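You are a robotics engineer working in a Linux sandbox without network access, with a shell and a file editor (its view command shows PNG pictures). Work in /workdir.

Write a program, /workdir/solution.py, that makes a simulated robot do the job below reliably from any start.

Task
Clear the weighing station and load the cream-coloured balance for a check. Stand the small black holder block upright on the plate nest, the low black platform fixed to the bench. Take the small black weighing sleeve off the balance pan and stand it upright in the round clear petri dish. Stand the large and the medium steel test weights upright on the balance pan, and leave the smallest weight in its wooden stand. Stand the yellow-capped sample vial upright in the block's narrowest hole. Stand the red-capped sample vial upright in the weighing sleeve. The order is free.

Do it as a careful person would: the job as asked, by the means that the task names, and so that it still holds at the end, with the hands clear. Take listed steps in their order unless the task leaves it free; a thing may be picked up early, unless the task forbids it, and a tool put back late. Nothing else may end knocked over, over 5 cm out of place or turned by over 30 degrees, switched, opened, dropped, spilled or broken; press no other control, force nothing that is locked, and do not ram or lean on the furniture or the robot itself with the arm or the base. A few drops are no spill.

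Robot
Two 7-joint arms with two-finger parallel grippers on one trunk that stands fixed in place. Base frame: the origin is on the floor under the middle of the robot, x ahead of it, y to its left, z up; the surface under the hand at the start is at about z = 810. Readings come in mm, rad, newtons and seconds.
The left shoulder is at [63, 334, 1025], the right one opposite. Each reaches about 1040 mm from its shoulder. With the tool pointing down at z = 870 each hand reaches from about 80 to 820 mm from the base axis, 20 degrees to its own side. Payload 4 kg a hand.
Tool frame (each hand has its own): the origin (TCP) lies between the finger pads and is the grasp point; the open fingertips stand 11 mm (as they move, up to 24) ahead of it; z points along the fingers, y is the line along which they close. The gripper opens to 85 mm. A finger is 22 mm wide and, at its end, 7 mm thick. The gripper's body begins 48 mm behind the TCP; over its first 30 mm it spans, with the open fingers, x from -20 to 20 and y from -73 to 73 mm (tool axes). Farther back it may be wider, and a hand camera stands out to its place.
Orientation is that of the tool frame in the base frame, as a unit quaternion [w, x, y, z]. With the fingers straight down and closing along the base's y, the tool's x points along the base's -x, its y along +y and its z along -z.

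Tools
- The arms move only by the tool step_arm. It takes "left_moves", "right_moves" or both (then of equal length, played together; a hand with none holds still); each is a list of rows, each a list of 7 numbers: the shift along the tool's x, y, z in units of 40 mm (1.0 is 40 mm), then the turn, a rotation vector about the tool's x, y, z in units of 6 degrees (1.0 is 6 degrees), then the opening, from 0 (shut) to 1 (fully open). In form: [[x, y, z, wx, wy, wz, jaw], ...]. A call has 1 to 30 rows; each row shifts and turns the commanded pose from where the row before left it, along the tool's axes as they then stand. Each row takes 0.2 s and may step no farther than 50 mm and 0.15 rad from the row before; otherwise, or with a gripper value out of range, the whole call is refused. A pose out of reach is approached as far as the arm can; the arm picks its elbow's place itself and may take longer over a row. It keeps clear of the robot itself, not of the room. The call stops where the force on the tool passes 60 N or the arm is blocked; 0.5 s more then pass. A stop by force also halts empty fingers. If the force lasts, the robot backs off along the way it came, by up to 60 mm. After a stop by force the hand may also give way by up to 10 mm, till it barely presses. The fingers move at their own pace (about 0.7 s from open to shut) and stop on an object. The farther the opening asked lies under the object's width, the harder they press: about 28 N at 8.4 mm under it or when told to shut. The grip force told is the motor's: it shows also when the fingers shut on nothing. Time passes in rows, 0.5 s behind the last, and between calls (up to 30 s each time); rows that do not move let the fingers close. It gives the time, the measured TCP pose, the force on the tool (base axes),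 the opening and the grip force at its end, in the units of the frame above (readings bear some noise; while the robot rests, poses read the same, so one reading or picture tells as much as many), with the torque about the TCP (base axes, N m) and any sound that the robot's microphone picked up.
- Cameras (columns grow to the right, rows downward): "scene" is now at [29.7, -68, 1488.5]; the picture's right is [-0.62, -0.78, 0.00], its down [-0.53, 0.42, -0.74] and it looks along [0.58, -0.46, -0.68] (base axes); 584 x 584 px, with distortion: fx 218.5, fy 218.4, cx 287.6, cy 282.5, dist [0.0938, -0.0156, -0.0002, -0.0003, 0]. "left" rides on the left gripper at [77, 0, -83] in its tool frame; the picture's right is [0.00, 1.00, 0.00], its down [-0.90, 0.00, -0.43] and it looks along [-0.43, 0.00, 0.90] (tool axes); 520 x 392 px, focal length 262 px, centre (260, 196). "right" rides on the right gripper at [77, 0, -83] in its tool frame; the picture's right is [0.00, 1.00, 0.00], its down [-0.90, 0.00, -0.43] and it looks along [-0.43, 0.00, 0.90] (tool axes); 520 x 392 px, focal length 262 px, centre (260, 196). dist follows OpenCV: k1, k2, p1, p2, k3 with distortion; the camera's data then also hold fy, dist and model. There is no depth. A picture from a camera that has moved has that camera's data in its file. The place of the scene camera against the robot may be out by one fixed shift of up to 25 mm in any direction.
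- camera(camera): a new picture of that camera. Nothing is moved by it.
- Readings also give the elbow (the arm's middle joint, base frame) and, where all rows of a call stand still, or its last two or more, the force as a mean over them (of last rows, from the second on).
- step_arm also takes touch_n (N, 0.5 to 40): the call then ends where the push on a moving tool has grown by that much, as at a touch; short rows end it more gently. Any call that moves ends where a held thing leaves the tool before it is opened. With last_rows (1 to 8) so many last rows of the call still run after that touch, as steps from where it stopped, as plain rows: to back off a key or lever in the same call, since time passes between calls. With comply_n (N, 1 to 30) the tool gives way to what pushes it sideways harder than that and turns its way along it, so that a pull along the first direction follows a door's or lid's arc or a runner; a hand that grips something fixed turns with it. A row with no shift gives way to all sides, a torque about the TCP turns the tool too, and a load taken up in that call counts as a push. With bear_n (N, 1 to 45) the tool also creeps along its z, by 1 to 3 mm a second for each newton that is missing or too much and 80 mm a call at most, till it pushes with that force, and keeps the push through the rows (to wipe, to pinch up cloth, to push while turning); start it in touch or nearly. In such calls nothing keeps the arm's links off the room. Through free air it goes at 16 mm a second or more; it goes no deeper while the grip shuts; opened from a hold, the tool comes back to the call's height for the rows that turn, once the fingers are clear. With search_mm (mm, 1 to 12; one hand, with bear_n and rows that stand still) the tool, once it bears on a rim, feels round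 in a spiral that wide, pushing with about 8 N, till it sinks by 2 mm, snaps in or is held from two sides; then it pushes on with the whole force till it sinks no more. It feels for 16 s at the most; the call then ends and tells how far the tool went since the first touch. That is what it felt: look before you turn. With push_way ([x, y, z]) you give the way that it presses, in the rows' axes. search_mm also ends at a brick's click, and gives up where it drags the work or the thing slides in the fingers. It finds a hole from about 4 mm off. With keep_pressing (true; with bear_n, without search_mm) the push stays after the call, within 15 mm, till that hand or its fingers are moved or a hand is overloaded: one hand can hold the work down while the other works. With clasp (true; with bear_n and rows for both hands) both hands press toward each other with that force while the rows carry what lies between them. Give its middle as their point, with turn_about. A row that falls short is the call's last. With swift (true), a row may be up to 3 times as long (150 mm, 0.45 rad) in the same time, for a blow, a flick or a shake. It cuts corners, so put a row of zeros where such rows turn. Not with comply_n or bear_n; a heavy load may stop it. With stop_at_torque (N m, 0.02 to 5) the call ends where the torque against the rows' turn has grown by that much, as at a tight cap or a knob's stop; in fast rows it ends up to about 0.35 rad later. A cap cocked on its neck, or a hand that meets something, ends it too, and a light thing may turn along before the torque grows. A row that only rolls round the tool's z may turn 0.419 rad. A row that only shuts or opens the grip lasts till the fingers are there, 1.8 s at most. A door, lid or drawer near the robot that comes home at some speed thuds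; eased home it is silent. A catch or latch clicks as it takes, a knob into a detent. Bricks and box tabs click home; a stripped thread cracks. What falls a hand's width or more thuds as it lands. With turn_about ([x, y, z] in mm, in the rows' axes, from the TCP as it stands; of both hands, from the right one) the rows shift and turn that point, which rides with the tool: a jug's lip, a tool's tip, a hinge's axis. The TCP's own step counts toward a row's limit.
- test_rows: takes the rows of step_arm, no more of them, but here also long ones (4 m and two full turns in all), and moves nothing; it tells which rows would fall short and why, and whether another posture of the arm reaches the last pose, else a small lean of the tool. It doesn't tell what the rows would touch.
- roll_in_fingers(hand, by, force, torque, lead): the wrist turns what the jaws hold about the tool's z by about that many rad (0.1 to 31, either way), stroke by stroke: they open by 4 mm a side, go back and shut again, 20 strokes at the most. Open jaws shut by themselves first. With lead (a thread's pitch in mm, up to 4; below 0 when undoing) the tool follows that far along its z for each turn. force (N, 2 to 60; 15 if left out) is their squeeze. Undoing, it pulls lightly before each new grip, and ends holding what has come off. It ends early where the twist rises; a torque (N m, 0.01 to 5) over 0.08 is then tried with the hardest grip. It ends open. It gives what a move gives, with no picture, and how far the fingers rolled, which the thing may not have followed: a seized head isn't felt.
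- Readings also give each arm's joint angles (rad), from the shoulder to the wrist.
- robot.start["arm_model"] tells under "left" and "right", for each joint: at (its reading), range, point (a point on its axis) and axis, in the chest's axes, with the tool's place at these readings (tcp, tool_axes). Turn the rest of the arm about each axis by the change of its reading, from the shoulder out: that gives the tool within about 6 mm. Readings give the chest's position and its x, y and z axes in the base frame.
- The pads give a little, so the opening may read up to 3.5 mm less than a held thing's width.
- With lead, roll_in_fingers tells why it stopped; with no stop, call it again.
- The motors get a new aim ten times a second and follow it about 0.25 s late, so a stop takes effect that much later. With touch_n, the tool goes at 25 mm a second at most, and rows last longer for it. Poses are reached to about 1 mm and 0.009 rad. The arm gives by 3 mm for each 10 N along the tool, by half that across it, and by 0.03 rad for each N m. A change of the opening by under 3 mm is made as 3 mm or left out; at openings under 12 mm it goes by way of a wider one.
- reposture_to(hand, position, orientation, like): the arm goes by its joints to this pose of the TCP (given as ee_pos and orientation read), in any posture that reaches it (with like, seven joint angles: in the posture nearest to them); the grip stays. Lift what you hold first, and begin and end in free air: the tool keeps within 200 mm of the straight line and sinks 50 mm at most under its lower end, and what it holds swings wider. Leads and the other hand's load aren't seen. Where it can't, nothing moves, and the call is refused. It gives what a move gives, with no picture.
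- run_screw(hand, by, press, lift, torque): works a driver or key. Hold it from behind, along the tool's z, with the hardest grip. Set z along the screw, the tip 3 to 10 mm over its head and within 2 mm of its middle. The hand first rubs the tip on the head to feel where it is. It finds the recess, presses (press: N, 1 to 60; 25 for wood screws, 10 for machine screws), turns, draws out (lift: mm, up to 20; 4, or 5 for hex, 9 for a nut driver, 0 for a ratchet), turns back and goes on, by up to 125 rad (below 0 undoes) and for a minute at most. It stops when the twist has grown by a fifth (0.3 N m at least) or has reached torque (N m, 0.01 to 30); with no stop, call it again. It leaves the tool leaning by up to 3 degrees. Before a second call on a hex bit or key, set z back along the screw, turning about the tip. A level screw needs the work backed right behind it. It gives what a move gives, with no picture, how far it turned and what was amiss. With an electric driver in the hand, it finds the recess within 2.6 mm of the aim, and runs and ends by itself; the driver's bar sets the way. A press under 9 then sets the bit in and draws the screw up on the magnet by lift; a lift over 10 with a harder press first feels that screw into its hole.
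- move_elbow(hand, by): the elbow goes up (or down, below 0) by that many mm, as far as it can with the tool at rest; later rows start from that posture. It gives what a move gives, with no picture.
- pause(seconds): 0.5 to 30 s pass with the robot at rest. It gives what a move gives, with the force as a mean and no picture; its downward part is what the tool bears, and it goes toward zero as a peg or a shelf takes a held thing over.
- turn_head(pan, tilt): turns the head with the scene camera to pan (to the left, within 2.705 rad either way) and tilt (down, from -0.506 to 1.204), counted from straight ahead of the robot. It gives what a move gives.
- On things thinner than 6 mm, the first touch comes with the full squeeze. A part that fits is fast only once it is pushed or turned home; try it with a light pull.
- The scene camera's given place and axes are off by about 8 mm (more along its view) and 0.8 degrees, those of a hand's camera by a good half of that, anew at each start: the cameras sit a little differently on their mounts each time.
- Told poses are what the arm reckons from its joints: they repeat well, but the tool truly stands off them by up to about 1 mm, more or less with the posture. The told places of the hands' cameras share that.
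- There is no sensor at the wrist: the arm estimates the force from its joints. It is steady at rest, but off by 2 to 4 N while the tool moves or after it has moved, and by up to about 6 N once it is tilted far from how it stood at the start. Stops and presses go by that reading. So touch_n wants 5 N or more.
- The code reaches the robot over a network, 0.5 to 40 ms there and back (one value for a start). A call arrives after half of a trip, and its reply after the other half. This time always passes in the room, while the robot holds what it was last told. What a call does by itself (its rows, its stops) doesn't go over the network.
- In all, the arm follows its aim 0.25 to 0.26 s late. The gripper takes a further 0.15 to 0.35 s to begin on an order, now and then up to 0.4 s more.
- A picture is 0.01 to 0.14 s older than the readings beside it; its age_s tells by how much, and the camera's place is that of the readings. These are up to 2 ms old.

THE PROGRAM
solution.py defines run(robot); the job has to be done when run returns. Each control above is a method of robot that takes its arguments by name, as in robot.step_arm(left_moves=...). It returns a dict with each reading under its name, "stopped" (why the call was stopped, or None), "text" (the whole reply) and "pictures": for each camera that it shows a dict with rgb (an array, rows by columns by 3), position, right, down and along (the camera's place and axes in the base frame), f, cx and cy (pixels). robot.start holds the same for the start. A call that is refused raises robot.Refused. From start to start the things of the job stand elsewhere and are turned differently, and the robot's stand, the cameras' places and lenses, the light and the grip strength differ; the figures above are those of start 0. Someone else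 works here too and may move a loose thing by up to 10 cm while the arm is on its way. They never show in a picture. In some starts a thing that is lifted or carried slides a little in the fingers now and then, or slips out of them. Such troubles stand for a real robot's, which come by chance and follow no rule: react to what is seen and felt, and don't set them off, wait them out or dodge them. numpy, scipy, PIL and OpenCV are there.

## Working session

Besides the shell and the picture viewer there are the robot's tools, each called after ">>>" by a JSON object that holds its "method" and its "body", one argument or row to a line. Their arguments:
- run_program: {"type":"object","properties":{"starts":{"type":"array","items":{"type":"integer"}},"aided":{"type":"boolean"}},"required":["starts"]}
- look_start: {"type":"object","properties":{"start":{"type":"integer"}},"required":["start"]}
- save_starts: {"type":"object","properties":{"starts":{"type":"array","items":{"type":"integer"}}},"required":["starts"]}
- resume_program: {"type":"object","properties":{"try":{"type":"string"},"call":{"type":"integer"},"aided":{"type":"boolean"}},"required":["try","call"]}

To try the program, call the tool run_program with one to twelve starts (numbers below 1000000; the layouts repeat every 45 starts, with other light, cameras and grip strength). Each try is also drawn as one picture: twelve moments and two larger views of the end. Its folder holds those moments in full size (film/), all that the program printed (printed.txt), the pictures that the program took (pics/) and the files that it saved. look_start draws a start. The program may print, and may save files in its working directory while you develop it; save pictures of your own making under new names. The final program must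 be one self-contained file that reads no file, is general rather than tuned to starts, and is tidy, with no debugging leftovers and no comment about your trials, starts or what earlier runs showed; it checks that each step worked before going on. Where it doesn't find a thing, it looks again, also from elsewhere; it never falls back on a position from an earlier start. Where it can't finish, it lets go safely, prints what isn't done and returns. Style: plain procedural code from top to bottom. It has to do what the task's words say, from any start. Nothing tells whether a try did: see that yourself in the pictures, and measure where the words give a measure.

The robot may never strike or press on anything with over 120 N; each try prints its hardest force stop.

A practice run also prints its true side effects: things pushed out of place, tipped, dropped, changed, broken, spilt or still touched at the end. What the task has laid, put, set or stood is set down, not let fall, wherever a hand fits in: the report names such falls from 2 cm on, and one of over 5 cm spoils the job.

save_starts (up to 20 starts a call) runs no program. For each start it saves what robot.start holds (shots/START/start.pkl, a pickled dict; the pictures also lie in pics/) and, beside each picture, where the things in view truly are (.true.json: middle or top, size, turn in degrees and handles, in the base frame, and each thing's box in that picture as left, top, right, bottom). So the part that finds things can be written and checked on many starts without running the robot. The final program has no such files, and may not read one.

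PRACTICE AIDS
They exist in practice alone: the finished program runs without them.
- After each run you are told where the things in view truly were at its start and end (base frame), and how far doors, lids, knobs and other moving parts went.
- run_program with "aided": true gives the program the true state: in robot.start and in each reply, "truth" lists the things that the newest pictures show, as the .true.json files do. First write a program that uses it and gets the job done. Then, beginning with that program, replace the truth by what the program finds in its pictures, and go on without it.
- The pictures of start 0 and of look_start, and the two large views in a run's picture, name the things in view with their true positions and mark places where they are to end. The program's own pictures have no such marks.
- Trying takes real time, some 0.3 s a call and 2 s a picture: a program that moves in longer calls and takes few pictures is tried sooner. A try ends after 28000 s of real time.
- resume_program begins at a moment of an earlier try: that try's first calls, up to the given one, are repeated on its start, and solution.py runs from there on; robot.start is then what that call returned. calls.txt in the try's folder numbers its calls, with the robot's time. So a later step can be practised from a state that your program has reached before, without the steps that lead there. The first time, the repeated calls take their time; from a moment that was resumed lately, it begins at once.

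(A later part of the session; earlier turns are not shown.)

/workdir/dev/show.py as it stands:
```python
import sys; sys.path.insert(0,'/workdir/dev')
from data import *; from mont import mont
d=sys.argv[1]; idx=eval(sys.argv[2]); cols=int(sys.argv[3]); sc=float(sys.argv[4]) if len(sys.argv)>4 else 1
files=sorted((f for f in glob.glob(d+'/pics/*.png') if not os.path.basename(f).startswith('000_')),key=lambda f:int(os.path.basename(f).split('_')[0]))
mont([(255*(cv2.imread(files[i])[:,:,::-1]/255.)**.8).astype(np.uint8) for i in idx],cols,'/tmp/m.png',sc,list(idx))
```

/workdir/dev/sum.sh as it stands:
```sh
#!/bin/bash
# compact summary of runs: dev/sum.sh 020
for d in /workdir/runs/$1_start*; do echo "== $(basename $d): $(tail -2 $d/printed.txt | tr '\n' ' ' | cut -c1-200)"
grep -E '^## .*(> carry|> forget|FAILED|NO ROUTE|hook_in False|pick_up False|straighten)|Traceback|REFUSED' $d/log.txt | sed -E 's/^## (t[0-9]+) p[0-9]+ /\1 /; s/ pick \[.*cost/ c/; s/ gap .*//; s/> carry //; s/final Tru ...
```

>>> {"method": "run_program", "body": {
  "starts": [39,42,4,1,19,2,3,7],
  "aided": true
}}

```text
start 39: the program ran to its end; ended at 637 s after 371 calls; force stops 0; side effects: none; picture: runs/028_start39/film.png
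truly, at the start (base frame, mm): vial holder block middle [783.0, -199.0, 836.0], turned -54.0 degrees; plate nest top [786.0, -296.0, 839.0], turned 45.0 degrees; weighing sleeve top [667.0, 228.0, 871.0], turned -80.0 degrees; petri dish top [1005.0, -154.0, 814.0], turned 167.0 degrees; hundred gram test weight middle [486.0, -15.0, 829.0], turned 131.0 degrees; weighing pan top [668.0, 240.0, 868.0], turned 45.0 degrees; fifty gram test weight middle [547.0, -16.0, 825.0], turned 103.0 degrees; sample vial middle [1096.0, -234.0, 833.0], turned -5.0 degrees; holder block narrow hole top [786.0, -181.0, 835.0], turned -54.0 degrees; sample vial middle [469.0, -80.0, 833.0], turned -45.0 degrees; vial cap middle [478.0, 135.0, 946.0], turned -69.0 degrees; vial cap middle [465.0, 121.0, 946.0], turned -44.0 degrees; vial cap middle [451.0, 107.0, 946.0], turned -13.0 degrees; vial cap middle [436.0, 92.0, 946.0], turned -8.0 degrees; vial cap middle [493.0, 121.0, 946.0], turned -91.0 degrees; vial cap middle [422.0, 78.0, 946.0], turned -150.0 degrees
truly, at the end (base frame, mm): vial holder block middle [787.0, -295.0, 865.0], turned -88.0 degrees; plate nest top [786.0, -296.0, 839.0], turned 45.0 degrees; weighing sleeve top [1005.0, -153.0, 817.0], turned -93.0 degrees; petri dish top [1005.0, -154.0, 814.0], turned 167.0 degrees; hundred gram test weight middle [662.0, 222.0, 887.0], turned 77.0 degrees; weighing pan top [668.0, 240.0, 867.0], turned 45.0 degrees; fifty gram test weight middle [687.0, 245.0, 882.0], turned 50.0 degrees; sample vial middle [800.0, -282.0, 887.0], turned -14.0 degrees; sample vial middle [1005.0, -154.0, 840.0], turned -155.0 degrees; barrier belt middle [145.0, 713.0, 929.0], its own corners [[-156.0, 1005.0, 905.0], [447.0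, 421.0, 905.0], [447.0, 421.0, 955.0], [-156.0, 1005.0, 955.0]], 8% lying open; barrier belt middle [366.0, 981.0, 929.0], its own corners [[84.0, 1252.0, 905.0], [648.0, 710.0, 905.0], [648.0, 710.0, 955.0], [84.0, 1252.0, 955.0]], 8% lying open; mains switch middle [442.0, -755.0, 862.0], turned to 90.0 degrees (shut 0.0, open 90.0)
truly, parts that move: rear clamp jaw slides from -1 (shut) to 3 (open) mm: -1.1 at the start, -1.1 to -1.1 on the way, -1.1 at the end; front clamp jaw slides from -1 (shut) to 3 (open) mm: -1.1 at the start, -1.1 to -1.1 on the way, -1.1 at the end; emergency stop slides from 0 (shut) to 6 (open) mm: 0 at the start, 0 to 0 on the way, 0 at the end; shaker run key slides from 0 (shut) to 2 (open) mm: -0 at the start, -0 to -0 on the way, -0 at the end; air pump switch turns from 0 (shut) to 90 (open) degrees: 0 at the start, 0 to 0 on the way, 0 at the end; shaker heat dial turns from -60 (shut) to 60 (open) degrees: -60 at the start, -60 to -60 on the way, -60 at the end; clamp valve turns from 0 (shut) to 90 (open) degrees: 0 at the start, 0 to 0 on the way, 0 at the end; shaker speed dial turns from -60 (shut) to 60 (open) degrees: -60 at the start, -60 to -60 on the way, -60 at the end
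Everything is in its place.
sim 637 s, cpu 46 s, 61 pictures, tries 0112111

start 42: the program ran to its end; ended at 962 s after 557 calls; force stops 0; side effects: none; picture: runs/028_start42/film.png
truly, at the start (base frame, mm): vial holder block middle [671.0, 162.0, 836.0], turned 50.0 degrees; plate nest top [786.0, -226.0, 839.0], turned 45.0 degrees; weighing sleeve top [676.0, 327.0, 871.0], turned 117.0 degrees; hundred gram test weight middle [416.0, 35.0, 829.0], turned 47.0 degrees; weighing pan top [668.0, 310.0, 868.0], turned 45.0 degrees; fifty gram test weight middle [348.0, 11.0, 825.0], turned 71.0 degrees; sample vial middle [1030.0, -14.0, 833.0], turned 104.0 degrees; holder block narrow hole top [653.0, 161.0, 835.0], turned 50.0 degrees; sample vial middle [537.0, 223.0, 833.0], turned -139.0 degrees; vial cap middle [478.0, 206.0, 946.0], turned -69.0 degrees; vial cap middle [465.0, 192.0, 946.0], turned -44.0 degrees; vial cap middle [493.0, 191.0, 946.0], turned -91.0 degrees; vial cap middle [451.0, 177.0, 946.0], turned -13.0 degrees; glass vial middle [478.0, 206.0, 926.0], turned -69.0 degrees; vial cap middle [507.0, 178.0, 946.0], turned -120.0 degrees; vial cap middle [436.0, 163.0, 946.0], turned -8.0 degrees
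truly, at the end (base frame, mm): vial holder block middle [786.0, -225.0, 865.0], turned 49.0 degrees; plate nest top [786.0, -226.0, 839.0], turned 45.0 degrees; weighing sleeve top [974.0, -164.0, 817.0], turned 120.0 degrees; petri dish top [975.0, -164.0, 814.0], turned -7.0 degrees; hundred gram test weight middle [689.0, 318.0, 887.0], turned 16.0 degrees; weighing pan top [668.0, 310.0, 867.0], turned 45.0 degrees; fifty gram test weight middle [647.0, 306.0, 882.0], turned -138.0 degrees; sample vial middle [768.0, -226.0, 887.0], turned 87.0 degrees; holder block narrow hole top [768.0, -226.0, 864.0], turned 49.0 degrees; sample vial middle [537.0, 223.0, 833.0], turned -139.0 degrees; barrier belt middle [145.0, 784.0, 929.0], its own corners [[-156.0, 1076.0, 905.0], [447.0, 492.0, 905.0], [447.0, 492.0, 955.0], [-156.0, 1076.0, 955.0]], 8% lying open; barrier belt middle [366.0, 1052.0, 929.0], its own corners [[84.0, 1323.0, 905.0], [648.0, 781.0, 905.0], [648.0, 781.0, 955.0], [84.0, 1323.0, 955.0]], 8% lying open; mains switch middle [442.0, -684.0, 862.0], turned to 90.0 degrees (shut 0.0, open 90.0)
truly, parts that move: balance calibrate key slides from 0 (shut) to 2 (open) mm: -0 at the start, -0 to -0 on the way, -0 at the end; balance power key slides from 0 (shut) to 2 (open) mm: -0 at the start, -0 to -0 on the way, -0 at the end; rear clamp jaw slides from -1 (shut) to 3 (open) mm: -1.1 at the start, -1.1 to -1.1 on the way, -1.1 at the end; emergency stop slides from 0 (shut) to 6 (open) mm: 0 at the start, 0 to 0 on the way, 0 at the end; clamp valve turns from 0 (shut) to 90 (open) degrees: 0 at the start, 0 to 0 on the way, 0 at the end; shaker run key slides from 0 (shut) to 2 (open) mm: -0 at the start, -0 to -0 on the way, -0 at the end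; air pump switch turns from 0 (shut) to 90 (open) degrees: 0 at the start, 0 to 0 on the way, 0 at the end; front clamp jaw slides from -1 (shut) to 3 (open) mm: -1.1 at the start, -1.1 to -1.1 on the way, -1.1 at the end
Not done: red vial is not in its place.
sim 962 s, cpu 85 s, 92 pictures, tries 0192131

start 4: the program ran to its end; ended at 502 s after 311 calls; force stops 0; side effects: none; picture: runs/028_start4/film.png
truly, at the start (base frame, mm): vial holder block middle [892.0, 98.0, 836.0], turned 5.0 degrees; plate nest top [751.0, -261.0, 839.0], turned 45.0 degrees; weighing sleeve top [633.0, 275.0, 871.0], turned 45.0 degrees; petri dish top [746.0, -145.0, 814.0], turned -136.0 degrees; hundred gram test weight middle [486.0, -151.0, 829.0], turned 106.0 degrees; weighing pan top [633.0, 275.0, 868.0], turned 45.0 degrees; fifty gram test weight middle [429.0, -35.0, 825.0], turned -57.0 degrees; sample vial middle [682.0, -339.0, 833.0], turned -152.0 degrees; holder block narrow hole top [878.0, 111.0, 835.0], turned 5.0 degrees; sample vial middle [315.0, 102.0, 833.0], turned -140.0 degrees; vial cap middle [429.0, 156.0, 946.0], turned -44.0 degrees; vial cap middle [443.0, 170.0, 946.0], turned -69.0 degrees; vial cap middle [415.0, 142.0, 946.0], turned -13.0 degrees; vial cap middle [458.0, 156.0, 946.0], turned -91.0 degrees; vial cap middle [401.0, 128.0, 946.0], turned -8.0 degrees; vial cap middle [472.0, 142.0, 946.0], turned -120.0 degrees
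truly, at the end (base frame, mm): vial holder block middle [750.0, -258.0, 865.0], turned 76.0 degrees; plate nest top [751.0, -261.0, 839.0], turned 45.0 degrees; weighing sleeve top [744.0, -141.0, 817.0], turned -55.0 degrees; petri dish top [746.0, -145.0, 814.0], turned -136.0 degrees; hundred gram test weight middle [656.0, 283.0, 887.0], turned -131.0 degrees; weighing pan top [633.0, 275.0, 867.0], turned 45.0 degrees; fifty gram test weight middle [615.0, 272.0, 882.0], turned -68.0 degrees; sample vial middle [734.0, -267.0, 887.0], turned -177.0 degrees; holder block narrow hole top [734.0, -267.0, 864.0], turned 76.0 degrees; sample vial middle [744.0, -142.0, 840.0], turned 146.0 degrees; barrier belt middle [110.0, 748.0, 929.0], its own corners [[-191.0, 1040.0, 905.0], [412.0, 457.0, 905.0], [412.0, 457.0, 955.0], [-191.0, 1040.0, 955.0]], 8% lying open; barrier belt middle [331.0, 1016.0, 929.0], its own corners [[49.0, 1288.0, 905.0], [612.0, 745.0, 905.0], [612.0, 745.0, 955.0], [49.0, 1288.0, 955.0]], 8% lying open; mains switch middle [407.0, -720.0, 862.0], turned to 90.0 degrees (shut 0.0, open 90.0); shaker speed dial middle [450.0, -675.0, 862.0], turned to -60.0 degrees (shut -60.0, open 60.0)
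truly, parts that move: balance power key slides from 0 (shut) to 2 (open) mm: -0 at the start, -0 to -0 on the way, -0 at the end; balance tare key slides from 0 (shut) to 2 (open) mm: -0 at the start, -0 to -0 on the way, -0 at the end; rear clamp jaw slides from -1 (shut) to 3 (open) mm: -1.1 at the start, -1.1 to -1.1 on the way, -1.1 at the end; front clamp jaw slides from -1 (shut) to 3 (open) mm: -1.1 at the start, -1.1 to -1.1 on the way, -1.1 at the end; emergency stop slides from 0 (shut) to 6 (open) mm: 0 at the start, 0 to 0 on the way, 0 at the end; shaker run key slides from 0 (shut) to 2 (open) mm: -0 at the start, -0 to -0 on the way, -0 at the end; air pump switch turns from 0 (shut) to 90 (open) degrees: 0 at the start, 0 to 0 on the way, 0 at the end; shaker heat dial turns from -60 (shut) to 60 (open) degrees: -60 at the start, -60 to -60 on the way, -60 at the end
Everything is in its place.
sim 502 s, cpu 42 s, 49 pictures, tries 0111111

start 1: the program ran to its end; ended at 530 s after 316 calls; force stops 0; side effects: none; picture: runs/028_start1/film.png
truly, at the start (base frame, mm): vial holder block middle [791.0, 100.0, 836.0], turned 8.0 degrees; plate nest top [786.0, -226.0, 839.0], turned 45.0 degrees; weighing sleeve top [696.0, 325.0, 871.0], turned -129.0 degrees; petri dish top [911.0, -163.0, 814.0], turned 33.0 degrees; hundred gram test weight middle [418.0, -69.0, 829.0], turned 144.0 degrees; weighing pan top [668.0, 310.0, 868.0], turned 45.0 degrees; fifty gram test weight middle [554.0, 46.0, 825.0], turned -16.0 degrees; sample vial middle [822.0, -278.0, 833.0], turned -4.0 degrees; holder block narrow hole top [777.0, 111.0, 835.0], turned 8.0 degrees; sample vial middle [485.0, -18.0, 833.0], turned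 -13.0 degrees; vial cap middle [478.0, 206.0, 946.0], turned -69.0 degrees; vial cap middle [465.0, 192.0, 946.0], turned -44.0 degrees; vial cap middle [493.0, 191.0, 946.0], turned -91.0 degrees; vial cap middle [451.0, 177.0, 946.0], turned -13.0 degrees; vial cap middle [507.0, 178.0, 946.0], turned -120.0 degrees; glass vial middle [478.0, 206.0, 926.0], turned -69.0 degrees
truly, at the end (base frame, mm): vial holder block middle [787.0, -223.0, 865.0], turned 49.0 degrees; plate nest top [786.0, -226.0, 839.0], turned 45.0 degrees; weighing sleeve top [910.0, -162.0, 817.0], turned 166.0 degrees; petri dish top [911.0, -163.0, 814.0], turned 33.0 degrees; hundred gram test weight middle [689.0, 317.0, 887.0], turned -132.0 degrees; weighing pan top [668.0, 310.0, 867.0], turned 45.0 degrees; fifty gram test weight middle [648.0, 307.0, 882.0], turned -28.0 degrees; sample vial middle [769.0, -223.0, 887.0], turned -19.0 degrees; holder block narrow hole top [769.0, -223.0, 864.0], turned 49.0 degrees; sample vial middle [909.0, -162.0, 840.0], turned 12.0 degrees; barrier belt middle [145.0, 784.0, 929.0], its own corners [[-156.0, 1076.0, 905.0], [447.0, 492.0, 905.0], [447.0, 492.0, 955.0], [-156.0, 1076.0, 955.0]], 8% lying open; barrier belt middle [366.0, 1052.0, 929.0], its own corners [[84.0, 1323.0, 905.0], [648.0, 781.0, 905.0], [648.0, 781.0, 955.0], [84.0, 1323.0, 955.0]], 8% lying open; mains switch middle [442.0, -684.0, 862.0], turned to 90.0 degrees (shut 0.0, open 90.0)
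truly, parts that move: balance power key slides from 0 (shut) to 2 (open) mm: -0 at the start, -0 to -0 on the way, -0 at the end; rear clamp jaw slides from -1 (shut) to 3 (open) mm: -1.1 at the start, -1.1 to -1.1 on the way, -1.1 at the end; front clamp jaw slides from -1 (shut) to 3 (open) mm: -1.1 at the start, -1.1 to -1.1 on the way, -1.1 at the end; emergency stop slides from 0 (shut) to 6 (open) mm: 0 at the start, 0 to 0 on the way, 0 at the end; clamp valve turns from 0 (shut) to 90 (open) degrees: 0 at the start, 0 to 0 on the way, 0 at the end; shaker run key slides from 0 (shut) to 2 (open) mm: -0 at the start, -0 to -0 on the way, -0 at the end; air pump switch turns from 0 (shut) to 90 (open) degrees: 0 at the start, 0 to 0 on the way, 0 at the end; mains switch turns from 0 (shut) to 90 (open) degrees: 90 at the start, 90 to 90 on the way, 90 at the end
Everything is in its place.
sim 530 s, cpu 44 s, 50 pictures, tries 0111111

start 19: the program ran to its end; ended at 640 s after 383 calls; force stops 0; side effects: none; picture: runs/028_start19/film.png
truly, at the start (base frame, mm): vial holder block middle [764.0, -425.0, 836.0], turned 107.0 degrees; plate nest top [396.0, -716.0, 839.0], turned 0.0 degrees; weighing sleeve top [661.0, -245.0, 871.0], turned -174.0 degrees; petri dish top [766.0, -727.0, 814.0], turned -47.0 degrees; hundred gram test weight middle [237.0, -591.0, 829.0], turned 99.0 degrees; weighing pan top [692.0, -253.0, 868.0], turned 0.0 degrees; fifty gram test weight middle [382.0, -289.0, 825.0], turned -138.0 degrees; sample vial middle [391.0, -881.0, 833.0], turned -121.0 degrees; holder block narrow hole top [755.0, -441.0, 835.0], turned 107.0 degrees; sample vial middle [305.0, -268.0, 833.0], turned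 0.0 degrees; glass vial middle [387.0, -599.0, 962.0], turned 30.0 degrees; rear clamp jaw middle [387.0, -577.0, 925.0], slid to -1.1 (shut -1.0, open 3.0); front clamp jaw middle [387.0, -620.0, 925.0], slid to -1.1 (shut -1.0, open 3.0); vial clamp module middle [387.0, -592.0, 875.0], turned 0.0 degrees; vial cap middle [384.0, -193.0, 946.0], turned -30.0 degrees; vial cap middle [404.0, -193.0, 946.0], turned 165.0 degrees
truly, at the end (base frame, mm): vial holder block middle [400.0, -716.0, 865.0], turned 52.0 degrees; plate nest top [396.0, -716.0, 839.0], turned 0.0 degrees; weighing sleeve top [767.0, -728.0, 817.0], turned -178.0 degrees; petri dish top [766.0, -727.0, 814.0], turned -47.0 degrees; hundred gram test weight middle [677.0, -262.0, 887.0], turned -32.0 degrees; weighing pan top [692.0, -253.0, 867.0], turned 0.0 degrees; fifty gram test weight middle [713.0, -242.0, 882.0], turned -122.0 degrees; sample vial middle [382.0, -718.0, 887.0], turned -42.0 degrees; holder block narrow hole top [382.0, -718.0, 864.0], turned 52.0 degrees; sample vial middle [768.0, -728.0, 840.0], turned -134.0 degrees; emergency stop middle [85.0, -719.0, 899.0], slid to 0.0 (shut 0.0, open 6.0); clamp valve middle [82.0, -795.0, 862.0], turned to 0.0 degrees (shut 0.0, open 90.0); glass vial middle [387.0, -599.0, 962.0], turned 30.0 degrees; air pump switch middle [22.0, -795.0, 862.0], turned to 0.0 degrees (shut 0.0, open 90.0); sample vial middle [190.0, -915.0, 836.0], turned -12.0 degrees; sample vial middle [230.0, -915.0, 836.0], turned 19.0 degrees
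truly, parts that move: rear clamp jaw slides from -1 (shut) to 3 (open) mm: -1.1 at the start, -1.1 to -1.1 on the way, -1.1 at the end; front clamp jaw slides from -1 (shut) to 3 (open) mm: -1.1 at the start, -1.1 to -1.1 on the way, -1.1 at the end; emergency stop slides from 0 (shut) to 6 (open) mm: 0 at the start, 0 to 0 on the way, 0 at the end; clamp valve turns from 0 (shut) to 90 (open) degrees: 0 at the start, 0 to 0 on the way, 0 at the end; air pump switch turns from 0 (shut) to 90 (open) degrees: 0 at the start, 0 to 0 on the way, 0 at the end; balance power key slides from 0 (shut) to 2 (open) mm: -0 at the start, -0 to -0 on the way, -0 at the end; balance calibrate key slides from 0 (shut) to 2 (open) mm: -0 at the start, -0 to -0 on the way, -0 at the end; balance tare key slides from 0 (shut) to 2 (open) mm: -0 at the start, -0 to -0 on the way, -0 at the end
Everything is in its place.
sim 640 s, cpu 49 s, 60 pictures, tries 0111321

start 2: the program ran to its end; ended at 562 s after 326 calls; force stops 0; side effects: none; picture: runs/028_start2/film.png
truly, at the start (base frame, mm): vial holder block middle [807.0, -382.0, 836.0], turned 94.0 degrees; plate nest top [446.0, -716.0, 839.0], turned 0.0 degrees; weighing sleeve top [764.0, -256.0, 871.0], turned -78.0 degrees; petri dish top [724.0, -580.0, 814.0], turned 94.0 degrees; hundred gram test weight middle [396.0, -369.0, 829.0], turned -107.0 degrees; weighing pan top [742.0, -253.0, 868.0], turned 0.0 degrees; fifty gram test weight middle [309.0, -379.0, 825.0], turned 127.0 degrees; sample vial middle [707.0, -869.0, 833.0], turned -20.0 degrees; holder block narrow hole top [794.0, -395.0, 835.0], turned 94.0 degrees; sample vial middle [477.0, -164.0, 833.0], turned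 -177.0 degrees; vial cap middle [454.0, -193.0, 946.0], turned 165.0 degrees; vial cap middle [434.0, -193.0, 946.0], turned -30.0 degrees; vial cap middle [474.0, -193.0, 946.0], turned -53.0 degrees; vial cap middle [494.0, -193.0, 946.0], turned -58.0 degrees; vial cap middle [514.0, -193.0, 946.0], turned -89.0 degrees; glass vial middle [454.0, -193.0, 926.0], turned 165.0 degrees
truly, at the end (base frame, mm): vial holder block middle [449.0, -714.0, 865.0], turned 47.0 degrees; plate nest top [446.0, -716.0, 839.0], turned 0.0 degrees; weighing sleeve top [724.0, -580.0, 817.0], turned -171.0 degrees; petri dish top [724.0, -580.0, 814.0], turned 94.0 degrees; hundred gram test weight middle [723.0, -258.0, 887.0], turned -134.0 degrees; weighing pan top [742.0, -253.0, 867.0], turned 0.0 degrees; fifty gram test weight middle [759.0, -239.0, 882.0], turned -163.0 degrees; sample vial middle [430.0, -714.0, 887.0], turned 14.0 degrees; holder block narrow hole top [430.0, -714.0, 864.0], turned 47.0 degrees; sample vial middle [725.0, -580.0, 840.0], turned 164.0 degrees; emergency stop middle [135.0, -719.0, 899.0], slid to 0.0 (shut 0.0, open 6.0); clamp valve middle [132.0, -795.0, 862.0], turned to 0.0 degrees (shut 0.0, open 90.0); air pump switch middle [72.0, -795.0, 862.0], turned to 0.0 degrees (shut 0.0, open 90.0); sample vial middle [240.0, -915.0, 836.0], turned -12.0 degrees; shaker heat dial middle [7.0, -796.0, 862.0], turned to -60.0 degrees (shut -60.0, open 60.0); shaker run key middle [6.0, -717.0, 876.0], slid to -0.0 (shut 0.0, open 2.0)
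truly, parts that move: rear clamp jaw slides from -1 (shut) to 3 (open) mm: -1.1 at the start, -1.1 to -1.1 on the way, -1.1 at the end; front clamp jaw slides from -1 (shut) to 3 (open) mm: -1.1 at the start, -1.1 to -1.1 on the way, -1.1 at the end; emergency stop slides from 0 (shut) to 6 (open) mm: 0 at the start, 0 to 0 on the way, 0 at the end; clamp valve turns from 0 (shut) to 90 (open) degrees: 0 at the start, 0 to 0 on the way, 0 at the end; air pump switch turns from 0 (shut) to 90 (open) degrees: 0 at the start, 0 to 0 on the way, 0 at the end; shaker heat dial turns from -60 (shut) to 60 (open) degrees: -60 at the start, -60 to -60 on the way, -60 at the end; shaker run key slides from 0 (shut) to 2 (open) mm: -0 at the start, -0 to -0 on the way, -0 at the end; balance calibrate key slides from 0 (shut) to 2 (open) mm: -0 at the start, -0 to -0 on the way, -0 at the end
Everything is in its place.
sim 562 s, cpu 48 s, 53 pictures, tries 0121111

start 3: the program ran to its end; ended at 737 s after 432 calls; force stops 0; side effects: none; picture: runs/028_start3/film.png
truly, at the start (base frame, mm): vial holder block middle [917.0, 244.0, 836.0], turned 97.0 degrees; plate nest top [786.0, -226.0, 839.0], turned 45.0 degrees; weighing sleeve top [668.0, 310.0, 871.0], turned 45.0 degrees; petri dish top [986.0, 99.0, 814.0], turned 3.0 degrees; hundred gram test weight middle [602.0, -107.0, 829.0], turned -62.0 degrees; weighing pan top [668.0, 310.0, 868.0], turned 45.0 degrees; fifty gram test weight middle [361.0, 3.0, 825.0], turned -155.0 degrees; sample vial middle [952.0, -117.0, 833.0], turned -86.0 degrees; holder block narrow hole top [905.0, 230.0, 835.0], turned 97.0 degrees; sample vial middle [677.0, 140.0, 833.0], turned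 -105.0 degrees; vial cap middle [436.0, 163.0, 946.0], turned -8.0 degrees; vial cap middle [451.0, 177.0, 946.0], turned -13.0 degrees; vial cap middle [422.0, 149.0, 946.0], turned -150.0 degrees; vial cap middle [465.0, 192.0, 946.0], turned -44.0 degrees; vial cap middle [408.0, 135.0, 946.0], turned 15.0 degrees; vial cap middle [478.0, 206.0, 946.0], turned -69.0 degrees
truly, at the end (base frame, mm): vial holder block middle [788.0, -223.0, 865.0], turned 48.0 degrees; plate nest top [786.0, -226.0, 839.0], turned 45.0 degrees; weighing sleeve top [987.0, 98.0, 817.0], turned -48.0 degrees; petri dish top [987.0, 99.0, 814.0], turned 3.0 degrees; hundred gram test weight middle [687.0, 319.0, 887.0], turned -24.0 degrees; weighing pan top [668.0, 310.0, 867.0], turned 45.0 degrees; fifty gram test weight middle [649.0, 307.0, 882.0], turned -59.0 degrees; sample vial middle [769.0, -224.0, 887.0], turned -51.0 degrees; holder block narrow hole top [769.0, -224.0, 864.0], turned 48.0 degrees; sample vial middle [987.0, 99.0, 840.0], turned 178.0 degrees; barrier belt middle [145.0, 784.0, 929.0], its own corners [[-156.0, 1076.0, 905.0], [447.0, 492.0, 905.0], [447.0, 492.0, 955.0], [-156.0, 1076.0, 955.0]], 8% lying open; barrier belt middle [366.0, 1052.0, 929.0], its own corners [[84.0, 1323.0, 905.0], [648.0, 781.0, 905.0], [648.0, 781.0, 955.0], [84.0, 1323.0, 955.0]], 8% lying open; mains switch middle [442.0, -684.0, 862.0], turned to 90.0 degrees (shut 0.0, open 90.0)
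truly, parts that move: rear clamp jaw slides from -1 (shut) to 3 (open) mm: -1.1 at the start, -1.1 to -1.1 on the way, -1.1 at the end; front clamp jaw slides from -1 (shut) to 3 (open) mm: -1.1 at the start, -1.1 to -1.1 on the way, -1.1 at the end; emergency stop slides from 0 (shut) to 6 (open) mm: 0 at the start, 0 to 0 on the way, 0 at the end; shaker run key slides from 0 (shut) to 2 (open) mm: -0 at the start, -0 to -0 on the way, -0 at the end; shaker heat dial turns from -60 (shut) to 60 (open) degrees: -60 at the start, -60 to -60 on the way, -60 at the end; air pump switch turns from 0 (shut) to 90 (open) degrees: 0 at the start, 0 to 0 on the way, 0 at the end; shaker speed dial turns from -60 (shut) to 60 (open) degrees: -60 at the start, -60 to -60 on the way, -60 at the end; mains switch turns from 0 (shut) to 90 (open) degrees: 90 at the start, 90 to 90 on the way, 90 at the end
Everything is in its place.
sim 737 s, cpu 51 s, 73 pictures, tries 0211111

start 7: the program ran to its end; ended at 616 s after 363 calls; force stops 0; side effects: none; picture: runs/028_start7/film.png
truly, at the start (base frame, mm): vial holder block middle [920.0, 200.0, 836.0], turned 80.0 degrees; plate nest top [857.0, -226.0, 839.0], turned 45.0 degrees; weighing sleeve top [736.0, 331.0, 871.0], turned 157.0 degrees; petri dish top [917.0, 23.0, 814.0], turned 147.0 degrees; hundred gram test weight middle [570.0, 73.0, 829.0], turned -95.0 degrees; weighing pan top [739.0, 310.0, 868.0], turned 45.0 degrees; fifty gram test weight middle [601.0, -142.0, 825.0], turned -167.0 degrees; sample vial middle [841.0, -54.0, 833.0], turned 49.0 degrees; holder block narrow hole top [905.0, 190.0, 835.0], turned 80.0 degrees; sample vial middle [443.0, -8.0, 833.0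], turned -83.0 degrees; vial cap middle [535.0, 192.0, 946.0], turned -44.0 degrees; vial cap middle [549.0, 206.0, 946.0], turned -69.0 degrees; vial cap middle [521.0, 177.0, 946.0], turned -13.0 degrees; vial cap middle [507.0, 163.0, 946.0], turned -8.0 degrees; vial cap middle [564.0, 191.0, 946.0], turned -91.0 degrees; vial cap middle [493.0, 149.0, 946.0], turned -150.0 degrees
truly, at the end (base frame, mm): vial holder block middle [857.0, -225.0, 865.0], turned 50.0 degrees; plate nest top [857.0, -226.0, 839.0], turned 45.0 degrees; weighing sleeve top [917.0, 24.0, 817.0], turned 96.0 degrees; petri dish top [917.0, 23.0, 814.0], turned 147.0 degrees; hundred gram test weight middle [733.0, 294.0, 887.0], turned -160.0 degrees; weighing pan top [739.0, 310.0, 867.0], turned 45.0 degrees; fifty gram test weight middle [757.0, 317.0, 882.0], turned -117.0 degrees; sample vial middle [838.0, -226.0, 887.0], turned 48.0 degrees; holder block narrow hole top [839.0, -226.0, 864.0], turned 50.0 degrees; sample vial middle [917.0, 24.0, 840.0], turned -131.0 degrees; barrier belt middle [216.0, 784.0, 929.0], its own corners [[-85.0, 1076.0, 905.0], [518.0, 492.0, 905.0], [518.0, 492.0, 955.0], [-85.0, 1076.0, 955.0]], 8% lying open; barrier belt middle [437.0, 1052.0, 929.0], its own corners [[155.0, 1323.0, 905.0], [719.0, 781.0, 905.0], [719.0, 781.0, 955.0], [155.0, 1323.0, 955.0]], 8% lying open
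truly, parts that move: emergency stop slides from 0 (shut) to 6 (open) mm: 0 at the start, 0 to 0 on the way, 0 at the end; shaker run key slides from 0 (shut) to 2 (open) mm: -0 at the start, -0 to -0 on the way, -0 at the end; clamp valve turns from 0 (shut) to 90 (open) degrees: 0 at the start, 0 to 0 on the way, 0 at the end; air pump switch turns from 0 (shut) to 90 (open) degrees: 0 at the start, 0 to 0 on the way, 0 at the end; shaker heat dial turns from -60 (shut) to 60 (open) degrees: -60 at the start, -60 to -60 on the way, -60 at the end; shaker speed dial turns from -60 (shut) to 60 (open) degrees: -60 at the start, -60 to -60 on the way, -60 at the end; front clamp jaw slides from -1 (shut) to 3 (open) mm: -1.1 at the start, -1.1 to -0.8 on the way, -1.1 at the end; mains switch turns from 0 (shut) to 90 (open) degrees: 90 at the start, 90 to 90 on the way, 90 at the end
Everything is in its place.
sim 616 s, cpu 47 s, 55 pictures, tries 0211111
```

```bash
cd /workdir && dev/sum.sh 028; dev/lt 028_start42 0 1000 | grep -v "measure\|sure" | head -70
```

```text
== 028_start1: Everything is in its place. sim 530 s, cpu 44 s, 50 pictures, tries 0111111 
t149 block right c 0.31 ;t204 sleeve right c 1.04 ;t253 large weight left c 0.25 ;t314 medium weight left c 0.26 ;t355 red vial right c 0.61 ;t428 yellow vial right c 1.85 ;
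== 028_start19: Everything is in its place. sim 640 s, cpu 49 s, 60 pictures, tries 0111321 
t136 block right c 0.05 ;t174 sleeve right c 0.09 ;t221 yellow vial right c 0.58 ;t273 large weight left c 1.15 ;t311 TRAVEL FAILED left [702.2,-240.3,927.4,-11.3,54.0] [617;t323 > straighten_arm left;t352 large weight right c 4.02 ASIDE;t402 medium weight right c 2.37 ;t411 > forget medium weight;t411 < pick_up False 31.20;t411 > forget medium weight;t426 red vial right c 2.55 ;t482 medium weight left c 1.44 ;t540 large weight right c 0.01 ;
== 028_start2: Everything is in its place. sim 562 s, cpu 48 s, 53 pictures, tries 0121111 
t129 sleeve right c 0.18 ;t178 block right c 0.24 ;t220 yellow vial right c 0.59 ;t276 medium weight left c 0.63 ;t333 large weight right c 0.42 ;t348 > straighten_arm left;t400 red vial left c 7.93 ASIDE;t457 red vial right c 0.28 ;
== 028_start3: Everything is in its place. sim 737 s, cpu 51 s, 73 pictures, tries 0211111 
t289 sleeve left c 1.48 ;t326 > straighten_arm left;t350 large weight left c 0.20 ;t396 medium weight left c 0.30 ;t441 red vial left c 1.35 ;t501 block left c 3.67 ASIDE;t542 block right c 0.09 ;t599 yellow vial right c 1.09 ;
== 028_start39: Everything is in its place. sim 637 s, cpu 46 s, 61 pictures, tries 0112111 
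t181 yellow vial right c 16.23 ASIDE;t210 > straighten_arm right;t238 sleeve right c 1.55 ;t284 > forget dish;t310 medium weight left c 0.59 ;t371 large weight right c 0.51 ;t426 red vial right c 2.76 ;t483 block right c 5.64 ;t521 yellow vial right c 0.70 ;
== 028_start4: Everything is in its place. sim 502 s, cpu 42 s, 49 pictures, tries 0111111 
t114 sleeve left c 0.37 ;t177 large weight left c 0.25 ;t222 medium weight left c 0.28 ;t265 block right c 1.27 ;t327 yellow vial right c 0.55 ;t379 red vial right c 1.55 ;t429 < hook_in False 4.59;
== 028_start42: Not done: red vial is not in its place. sim 962 s, cpu 85 s, 92 pictures, tries 0192131 
t150 yellow vial left c 8.15 ASIDE;t193 > straighten_arm left;t222 sleeve right c 0.97 ;t288 large weight left c 0.65 ;t354 medium weight left c 0.31 ;t379 TRAVEL FAILED left [643.7,306.3,928.3,-2.3,22.0] [509.4;t397 medium weight right c 4.34 ASIDE;t460 block right c 1.68 ;t504 yellow vial right c 0.51 ;t562 medium weight left c 0.23 ;t620 red vial left c 21.58 ASIDE;t638 < pick_up False 23.20;t638 > forget red vial;t644 > straighten_arm left;t655 red vial left c 26.09 ASIDE;t668 < pick_up False 23.90;t668 > forget red vial;t682 red vial left c 28.95 ASIDE;t702 < pick_up False 24.40;t702 > forget red vial;t712 red vial left c 29.03 ASIDE;t724 < pick_up False 23.70;t724 > forget red vial;t739 red vial left c 27.21 ASIDE;t757 < pick_up False 22.80;t757 > forget red vial;t763 > straighten_arm left;t774 red vial left c 32.07 ASIDE;t787 < pick_up False 23.90;t787 > forget red vial;t801 red vial left c 33.05 ASIDE;t821 < pick_up False 24.40;t821 > forget red vial;t832 red vial left c 34.07 ASIDE;t844 < pick_up False 23.90;t844 > forget red vial;t858 red vial left c 30.72 ASIDE;t876 < pick_up False 23.70;t876 > forget red vial;t882 >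 straighten_arm left;
== 028_start7: Everything is in its place. sim 616 s, cpu 47 s, 55 pictures, tries 0211111 
t154 sleeve left c 0.56 ;t198 medium weight left c 0.21 ;t242 large weight right c 1.07 ;t300 red vial left c 1.42 ;t312 > straighten_arm right;t378 block left c 3.70 ASIDE;t417 block right c 0.37 ;t476 yellow vial right c 0.51 ;
t39 p6 < fit_bench [787.2,-226.0,45.3] 0.48
t93 p20 < identify dish True
t93 p20 < identify block True
t93 p20 < identify red vial True
t93 p20 < identify yellow vial True
t93 p20 < identify large weight True
t135 p22 < identify medium weight True
t150 p24 < identify sleeve True
t150 p24 > carry yellow vial left pick [1009.6,-7.1,846.2,-19.5,68.0] place [834.3,-48.5,846.2,-67.0,68.0] cost 8.15 final False gap 24.00
t186 p26 < pick_up True 14.40
t193 p26 > straighten_arm left
t217 p26 < touch_down 0.86
t222 p27 < set_down yellow vial held False 24.40
t222 p27 > carry sleeve right pick [667.5,321.7,898.0,26.8,54.0] place [966.2,-170.0,844.0,30.2,54.0] cost 0.97 final True gap 33.50
t258 p29 < pick_up True 20.00
t283 p30 < touch_down -0.03
t288 p31 < set_down sleeve held False 33.20
t288 p31 > carry large weight left pick [409.5,32.6,844.3,20.3,30.0] place [681.8,318.5,902.3,-11.2,30.0] cost 0.65 final True gap 36.00
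t328 p33 < pick_up True 22.00
t348 p33 < touch_down -2.12
t354 p34 < set_down large weight held False 36.00
t354 p34 > carry medium weight left pick [349.3,14.7,842.4,-97.9,22.0] place [643.5,306.3,900.4,-2.3,22.0] cost 0.31 final True gap 32.00
t375 p36 < pick_up True 17.60
t379 p36 TRAVEL FAILED left [643.7,306.3,928.3,-2.3,22.0] [509.4,22.3,929.4,-96.9,21.9]
t379 p36 < set_down medium weight held True 0.00
t380 p36 > search_around [-21.9,369.7,825.0] ['medium weight']
t397 p40 < identify medium weight True
t397 p40 > carry medium weight right pick [474.1,-14.7,837.1,-39.8,-46.0] place [561.2,-15.4,841.5,93.6,44.0] cost 4.34 final False gap 27.00
t436 p42 < pick_up True 18.10
t455 p42 < touch_down 0.62
t460 p43 < set_down medium weight held False 26.70
t460 p43 > carry block right pick [659.6,147.7,861.3,50.6,30.0] place [774.0,-237.5,890.3,48.3,30.0] cost 1.68 final True gap 60.00
t479 p45 < pick_up True 51.20
t498 p45 < touch_down 3.11
t504 p46 < set_down block held False 60.30
t504 p46 > carry yellow vial right pick [837.6,-71.5,866.7,8.3,38.0] place [762.2,-229.7,920.7,38.4,38.0] cost 0.51 final True gap 29.00
t524 p48 < pick_up True 14.80
t548 p49 < hook_in True -5.67
t557 p49 < touch_down -0.37
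t562 p50 < set_down yellow vial held False 29.30
t562 p50 > carry medium weight left pick [556.1,3.1,842.4,-13.2,22.0] place [643.5,306.3,900.4,-2.3,22.0] cost 0.23 final True gap 32.00
t596 p52 < pick_up True 18.10
t615 p52 < touch_down -2.29
t620 p53 < set_down medium weight held False 31.60
t620 p53 > carry red vial left pick [546.0,233.3,853.4,-132.7,22.0] place [687.7,147.9,853.4,-16.2,22.0] cost 21.58 final False gap 24.00
t638 p55 < pick_up False 23.20
t638 p55 > forget red vial
t638 p55 > search_around [138.8,491.7,825.0] ['red vial']
t644 p55 > straighten_arm left
t655 p57 < identify red vial True
t655 p57 > carry red vial left pick [546.4,236.8,853.3,57.3,-30.0] place [691.7,130.0,853.3,-126.2,-30.0] cost 26.09 final False gap 24.00
t668 p58 < pick_up False 23.90
t668 p58 > forget red vial
t668 p58 > search_around [138.3,492.0,825.0] ['red vial']
t682 p60 < identify red vial True
t682 p60 > carry red vial left pick [546.2,236.7,853.3,-122.7,30.0] place [690.0,156.0,853.3,-46.2,30.0] cost 28.95 final False gap 24.00
t702 p62 < pick_up False 24.40
t702 p62 > forget red vial
t702 p62 > search_around [138.7,491.8,825.0] ['red vial']
t712 p64 < identify red vial True
t712 p64 > carry red vial left pick [546.2,236.8,853.3,57.3,-30.0] place [691.7,130.0,853.3,-126.2,-30.0] cost 29.03 final False gap 24.00
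t724 p65 < pick_up False 23.70
t724 p65 > forget red vial
t724 p65 > search_around [138.4,492.3,825.0] ['red vial']
t739 p67 < identify red vial True
t739 p67 > carry red vial left pick [547.0,233.0,853.4,-132.7,22.0] place [687.7,147.9,853.4,-16.2,22.0] cost 27.21 final False gap 24.00
t757 p69 < pick_up False 22.80
t757 p69 > forget red vial
t757 p69 > search_around [138.9,492.1,825.0] ['red vial']
t763 p69 > straighten_arm left
```

```bash
cd /workdir && awk '/t620 p53 > carry/,/t702 p62 < pick_up/' runs/028_start42/log.txt | grep -v "^##.* r 3 " | cut -c1-230 | head -70; python3 dev/show.py runs/028_start42 "[54,55,56,57,58,59]" 3 1
```

```text
## t620 p53 > carry red vial left pick [546.0,233.3,853.4,-132.7,22.0] place [687.7,147.9,853.4,-16.2,22.0] cost 21.58 final False gap 24.00
359 step l 4 t623.4 [644.3,306.9,933.7] F [-1.4,0.8,-1.9] gap 23.7 0.0 q [-0.0,0.5,-0.1,1.6,0.1,0.6,-0.1]  
360 step l 1 t624.2 [643.8,306.9,940.8] F [-1.1,0.1,-1.0] gap 23.7 0.1 q [-0.0,0.5,-0.1,1.6,0.1,0.6,-0.1]  
361 step l 19 t628.5 [570.6,259.1,941.0] F [0.5,0.2,-1.1] gap 23.7 0.0 q [-0.4,0.9,-0.9,1.1,0.3,1.5,2.0]  
362 move l 0 t630.4 [570.6,259.1,940.8] F [0.4,-1.4,-0.8] gap 23.7 0.0 q [-0.2,0.8,-0.3,1.1,-0.1,1.5,2.2]  
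363 step l 3 t631.5 [569.7,257.6,870.9] F [-2.6,-1.6,10.7] gap 23.7 0.0 q [-0.2,0.9,-0.3,1.2,-0.1,1.3,2.3]  
## t632 p54   measure red vial views 1 r 7 sure 2.44 bench [138.8,491.7,810.0] shift [1.2,-0.2] err[0.3,-0.8] 
## t632 p54   measure red vial views 1 r 7 sure 2.44 bench [138.8,491.7,810.0] shift [0.0,0.0] err[0.3,-0.8] 
366 step l 2 t633.5 [569.9,257.3,870.7] F [-5.0,-2.7,14.2] gap 23.7 0.1 q [-0.2,0.9,-0.3,1.2,-0.1,1.3,2.3]  
## t634 p55   measure red vial views 1 r 7 sure 2.43 bench [138.8,491.7,810.0] shift [0.0,0.0] err[0.3,-0.8] 
## t634 p55   measure red vial views 2 r 7 sure 2.70 bench [138.8,491.7,810.0] shift [0.0,0.0] err[0.3,-0.8] 
369 step l 2 t635.5 [570.8,256.1,869.8] F [-8.3,-5.9,18.6] gap 24.4 0.2 q [-0.2,0.9,-0.3,1.2,-0.0,1.3,2.3]  
370 step l 11 t636.7 [570.5,254.6,866.6] F [-1.8,0.1,2.7] gap 23.7 0.0 q [-0.2,0.9,-0.3,1.2,-0.0,1.3,2.3] stopped in row 3 (left hand): the force on the tool changed by as much as was asked; the commanded pose now li 
371 step l 4 t638.0 [571.1,255.1,868.1] F [-37.7,-30.7,-12.2] gap 23.2 0.0 q [-0.2,0.9,-0.3,1.1,-0.0,1.4,2.3]  
## t638 p55 < pick_up False 23.20
## t638 p55 > forget red vial
## t638 p55 > search_around [138.8,491.7,825.0] ['red vial']
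372 step l 1 t638.9 [596.2,284.0,918.1] F [4.0,5.7,11.8] gap 23.7 0.1 q [-0.2,0.9,-0.3,1.1,-0.0,1.5,2.3]  
373 step l 20 t643.5 [557.1,283.6,1195.1] F [0.7,0.8,0.7] gap 23.7 0.1 q [0.2,0.3,0.1,1.0,-0.0,1.7,0.0]  
## t644 p55 > straighten_arm left
374 repo l 0 t644.6 [557.0,283.7,1195.4] F [0.6,0.3,0.8] gap 23.7 0.1 q [0.1,0.3,0.0,1.0,-0.0,1.7,0.0]  
375 step l 11 t647.4 [499.1,282.9,969.5] F [0.0,-1.4,1.6] gap 23.7 0.1 q [-0.4,0.3,-0.2,1.9,-0.6,0.8,1.6]  
376 step l 4 t649.5 [499.3,283.0,969.7] F [0.2,-1.3,1.5] gap 85.3 0.1 q [-0.4,0.3,-0.2,1.9,-0.6,0.8,1.6]  
379 step l 1 t651.4 [499.3,282.9,980.9] F [0.2,-1.1,-0.7] gap 85.3 0.1 q [-0.4,0.3,-0.2,1.9,-0.6,0.9,1.6]  
380 step l 11 t654.2 [548.2,219.5,985.8] F [-2.3,2.1,0.8] gap 85.3 0.0 q [0.3,0.5,0.1,1.4,-0.0,1.3,0.0]  
## t655 p57 < identify red vial True
## t655 p57   measure medium weight views 2 r 7 sure 2.12 bench [275.4,474.1,868.0] shift [-1.4,-0.1] err[-0.5,0.2] 
## t655 p57 > carry red vial left pick [546.4,236.8,853.3,57.3,-30.0] place [691.7,130.0,853.3,-126.2,-30.0] cost 26.09 final False gap 24.00
383 step l 4 t659.5 [548.6,219.3,986.1] F [-2.1,1.8,0.6] gap 23.9 0.0 q [0.3,0.5,0.1,1.4,-0.0,1.3,0.0]  
384 step l 15 t663.1 [546.2,237.2,937.5] F [-1.0,1.2,0.3] gap 23.9 0.0 q [0.1,0.7,0.2,1.3,-0.5,1.5,-0.7]  
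## t664 p58   measure red vial views 1 r 7 sure 2.35 bench [138.3,492.0,810.0] shift [-0.5,-0.4] err[-0.3,-0.9] 
## t664 p58   measure red vial views 1 r 7 sure 2.35 bench [138.3,492.0,810.0] shift [0.0,0.0] err[-0.3,-0.9] 
387 step l 11 t666.7 [546.1,236.9,906.8] F [-0.5,-0.4,1.2] gap 24.4 0.1 q [0.1,0.8,0.2,1.3,-0.5,1.5,-0.7] stopped in row 10 (left hand): the force on the tool changed by as much as was asked; the commanded pose now l 
388 step l 3 t667.8 [545.0,236.6,937.3] F [-1.5,-1.3,-0.4] gap 23.9 0.0 q [0.1,0.7,0.2,1.3,-0.5,1.5,-0.7]  
## t668 p58 < pick_up False 23.90
## t668 p58 > forget red vial
## t668 p58 > search_around [138.3,492.0,825.0] ['red vial']
389 step l 26 t673.6 [499.0,282.5,969.9] F [0.4,-1.4,0.5] gap 23.9 0.1 q [-0.5,0.3,-0.3,1.9,-0.6,0.8,1.6]  
390 step l 4 t675.9 [499.0,282.7,970.0] F [0.3,-1.3,0.4] gap 85.3 0.0 q [-0.5,0.3,-0.3,1.9,-0.6,0.8,1.6]  
393 step l 1 t677.8 [498.8,283.3,981.3] F [-0.4,-0.5,-0.5] gap 85.3 0.0 q [-0.5,0.3,-0.3,1.9,-0.6,0.8,1.6]  
394 step l 13 t680.9 [548.2,222.1,984.9] F [-0.8,0.6,1.6] gap 85.3 0.0 q [0.3,0.5,0.1,1.4,-0.0,1.3,-0.2]  
## t682 p60 < identify red vial True
## t682 p60   measure medium weight views 2 r 7 sure 2.14 bench [275.3,474.0,868.0] shift [0.0,-0.1] err[-0.5,0.0] 
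## t682 p60 > carry red vial left pick [546.2,236.7,853.3,-122.7,30.0] place [690.0,156.0,853.3,-46.2,30.0] cost 28.95 final False gap 24.00
397 step l 4 t687.0 [548.0,222.3,984.7] F [-1.3,0.8,1.3] gap 24.4 0.0 q [0.3,0.5,0.1,1.4,-0.0,1.3,-0.2]  
398 step l 23 t692.2 [570.5,274.2,936.8] F [0.4,0.4,0.2] gap 24.4 0.1 q [-0.4,0.9,-0.5,1.1,-0.1,1.5,2.1]  
## t693 p61   measure red vial views 1 r 7 sure 2.74 bench [138.8,491.7,810.0] shift [0.2,-0.1] err[0.3,-0.8] 
## t693 p61   measure red vial views 1 r 7 sure 2.74 bench [138.8,491.7,810.0] shift [0.0,0.0] err[0.3,-0.8] 
401 step l 14 t696.6 [546.5,236.2,892.8] F [1.3,-0.2,2.5] gap 23.9 0.0 q [-0.3,0.9,-0.5,1.3,-0.1,1.3,2.1]  
## t698 p62   measure red vial views 1 r 7 sure 2.58 bench [138.6,492.0,810.0] shift [-0.4,0.1] err[-0.1,-0.7] 
## t698 p62   measure red vial views 2 r 7 sure 2.95 bench [138.7,491.8,810.0] shift [0.2,-0.1] err[0.2,-0.8] 
404 step l 2 t698.6 [545.9,236.8,892.3] F [2.0,0.4,3.1] gap 24.4 0.1 q [-0.3,0.9,-0.5,1.3,-0.1,1.3,2.1]  
405 step l 11 t700.1 [546.3,236.4,887.0] F [0.7,0.3,4.4] gap 24.4 0.1 q [-0.3,0.9,-0.6,1.3,-0.1,1.3,2.1] stopped in row 5 (left hand): the force on the tool changed by as much as was asked; the commanded pose now li 
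406 step l 4 t701.5 [545.9,236.0,925.8] F [-0.4,-1.3,-1.1] gap 24.4 0.0 q [-0.3,0.8,-0.6,1.2,-0.1,1.4,2.1]  
## t702 p62 < pick_up False 24.40
```

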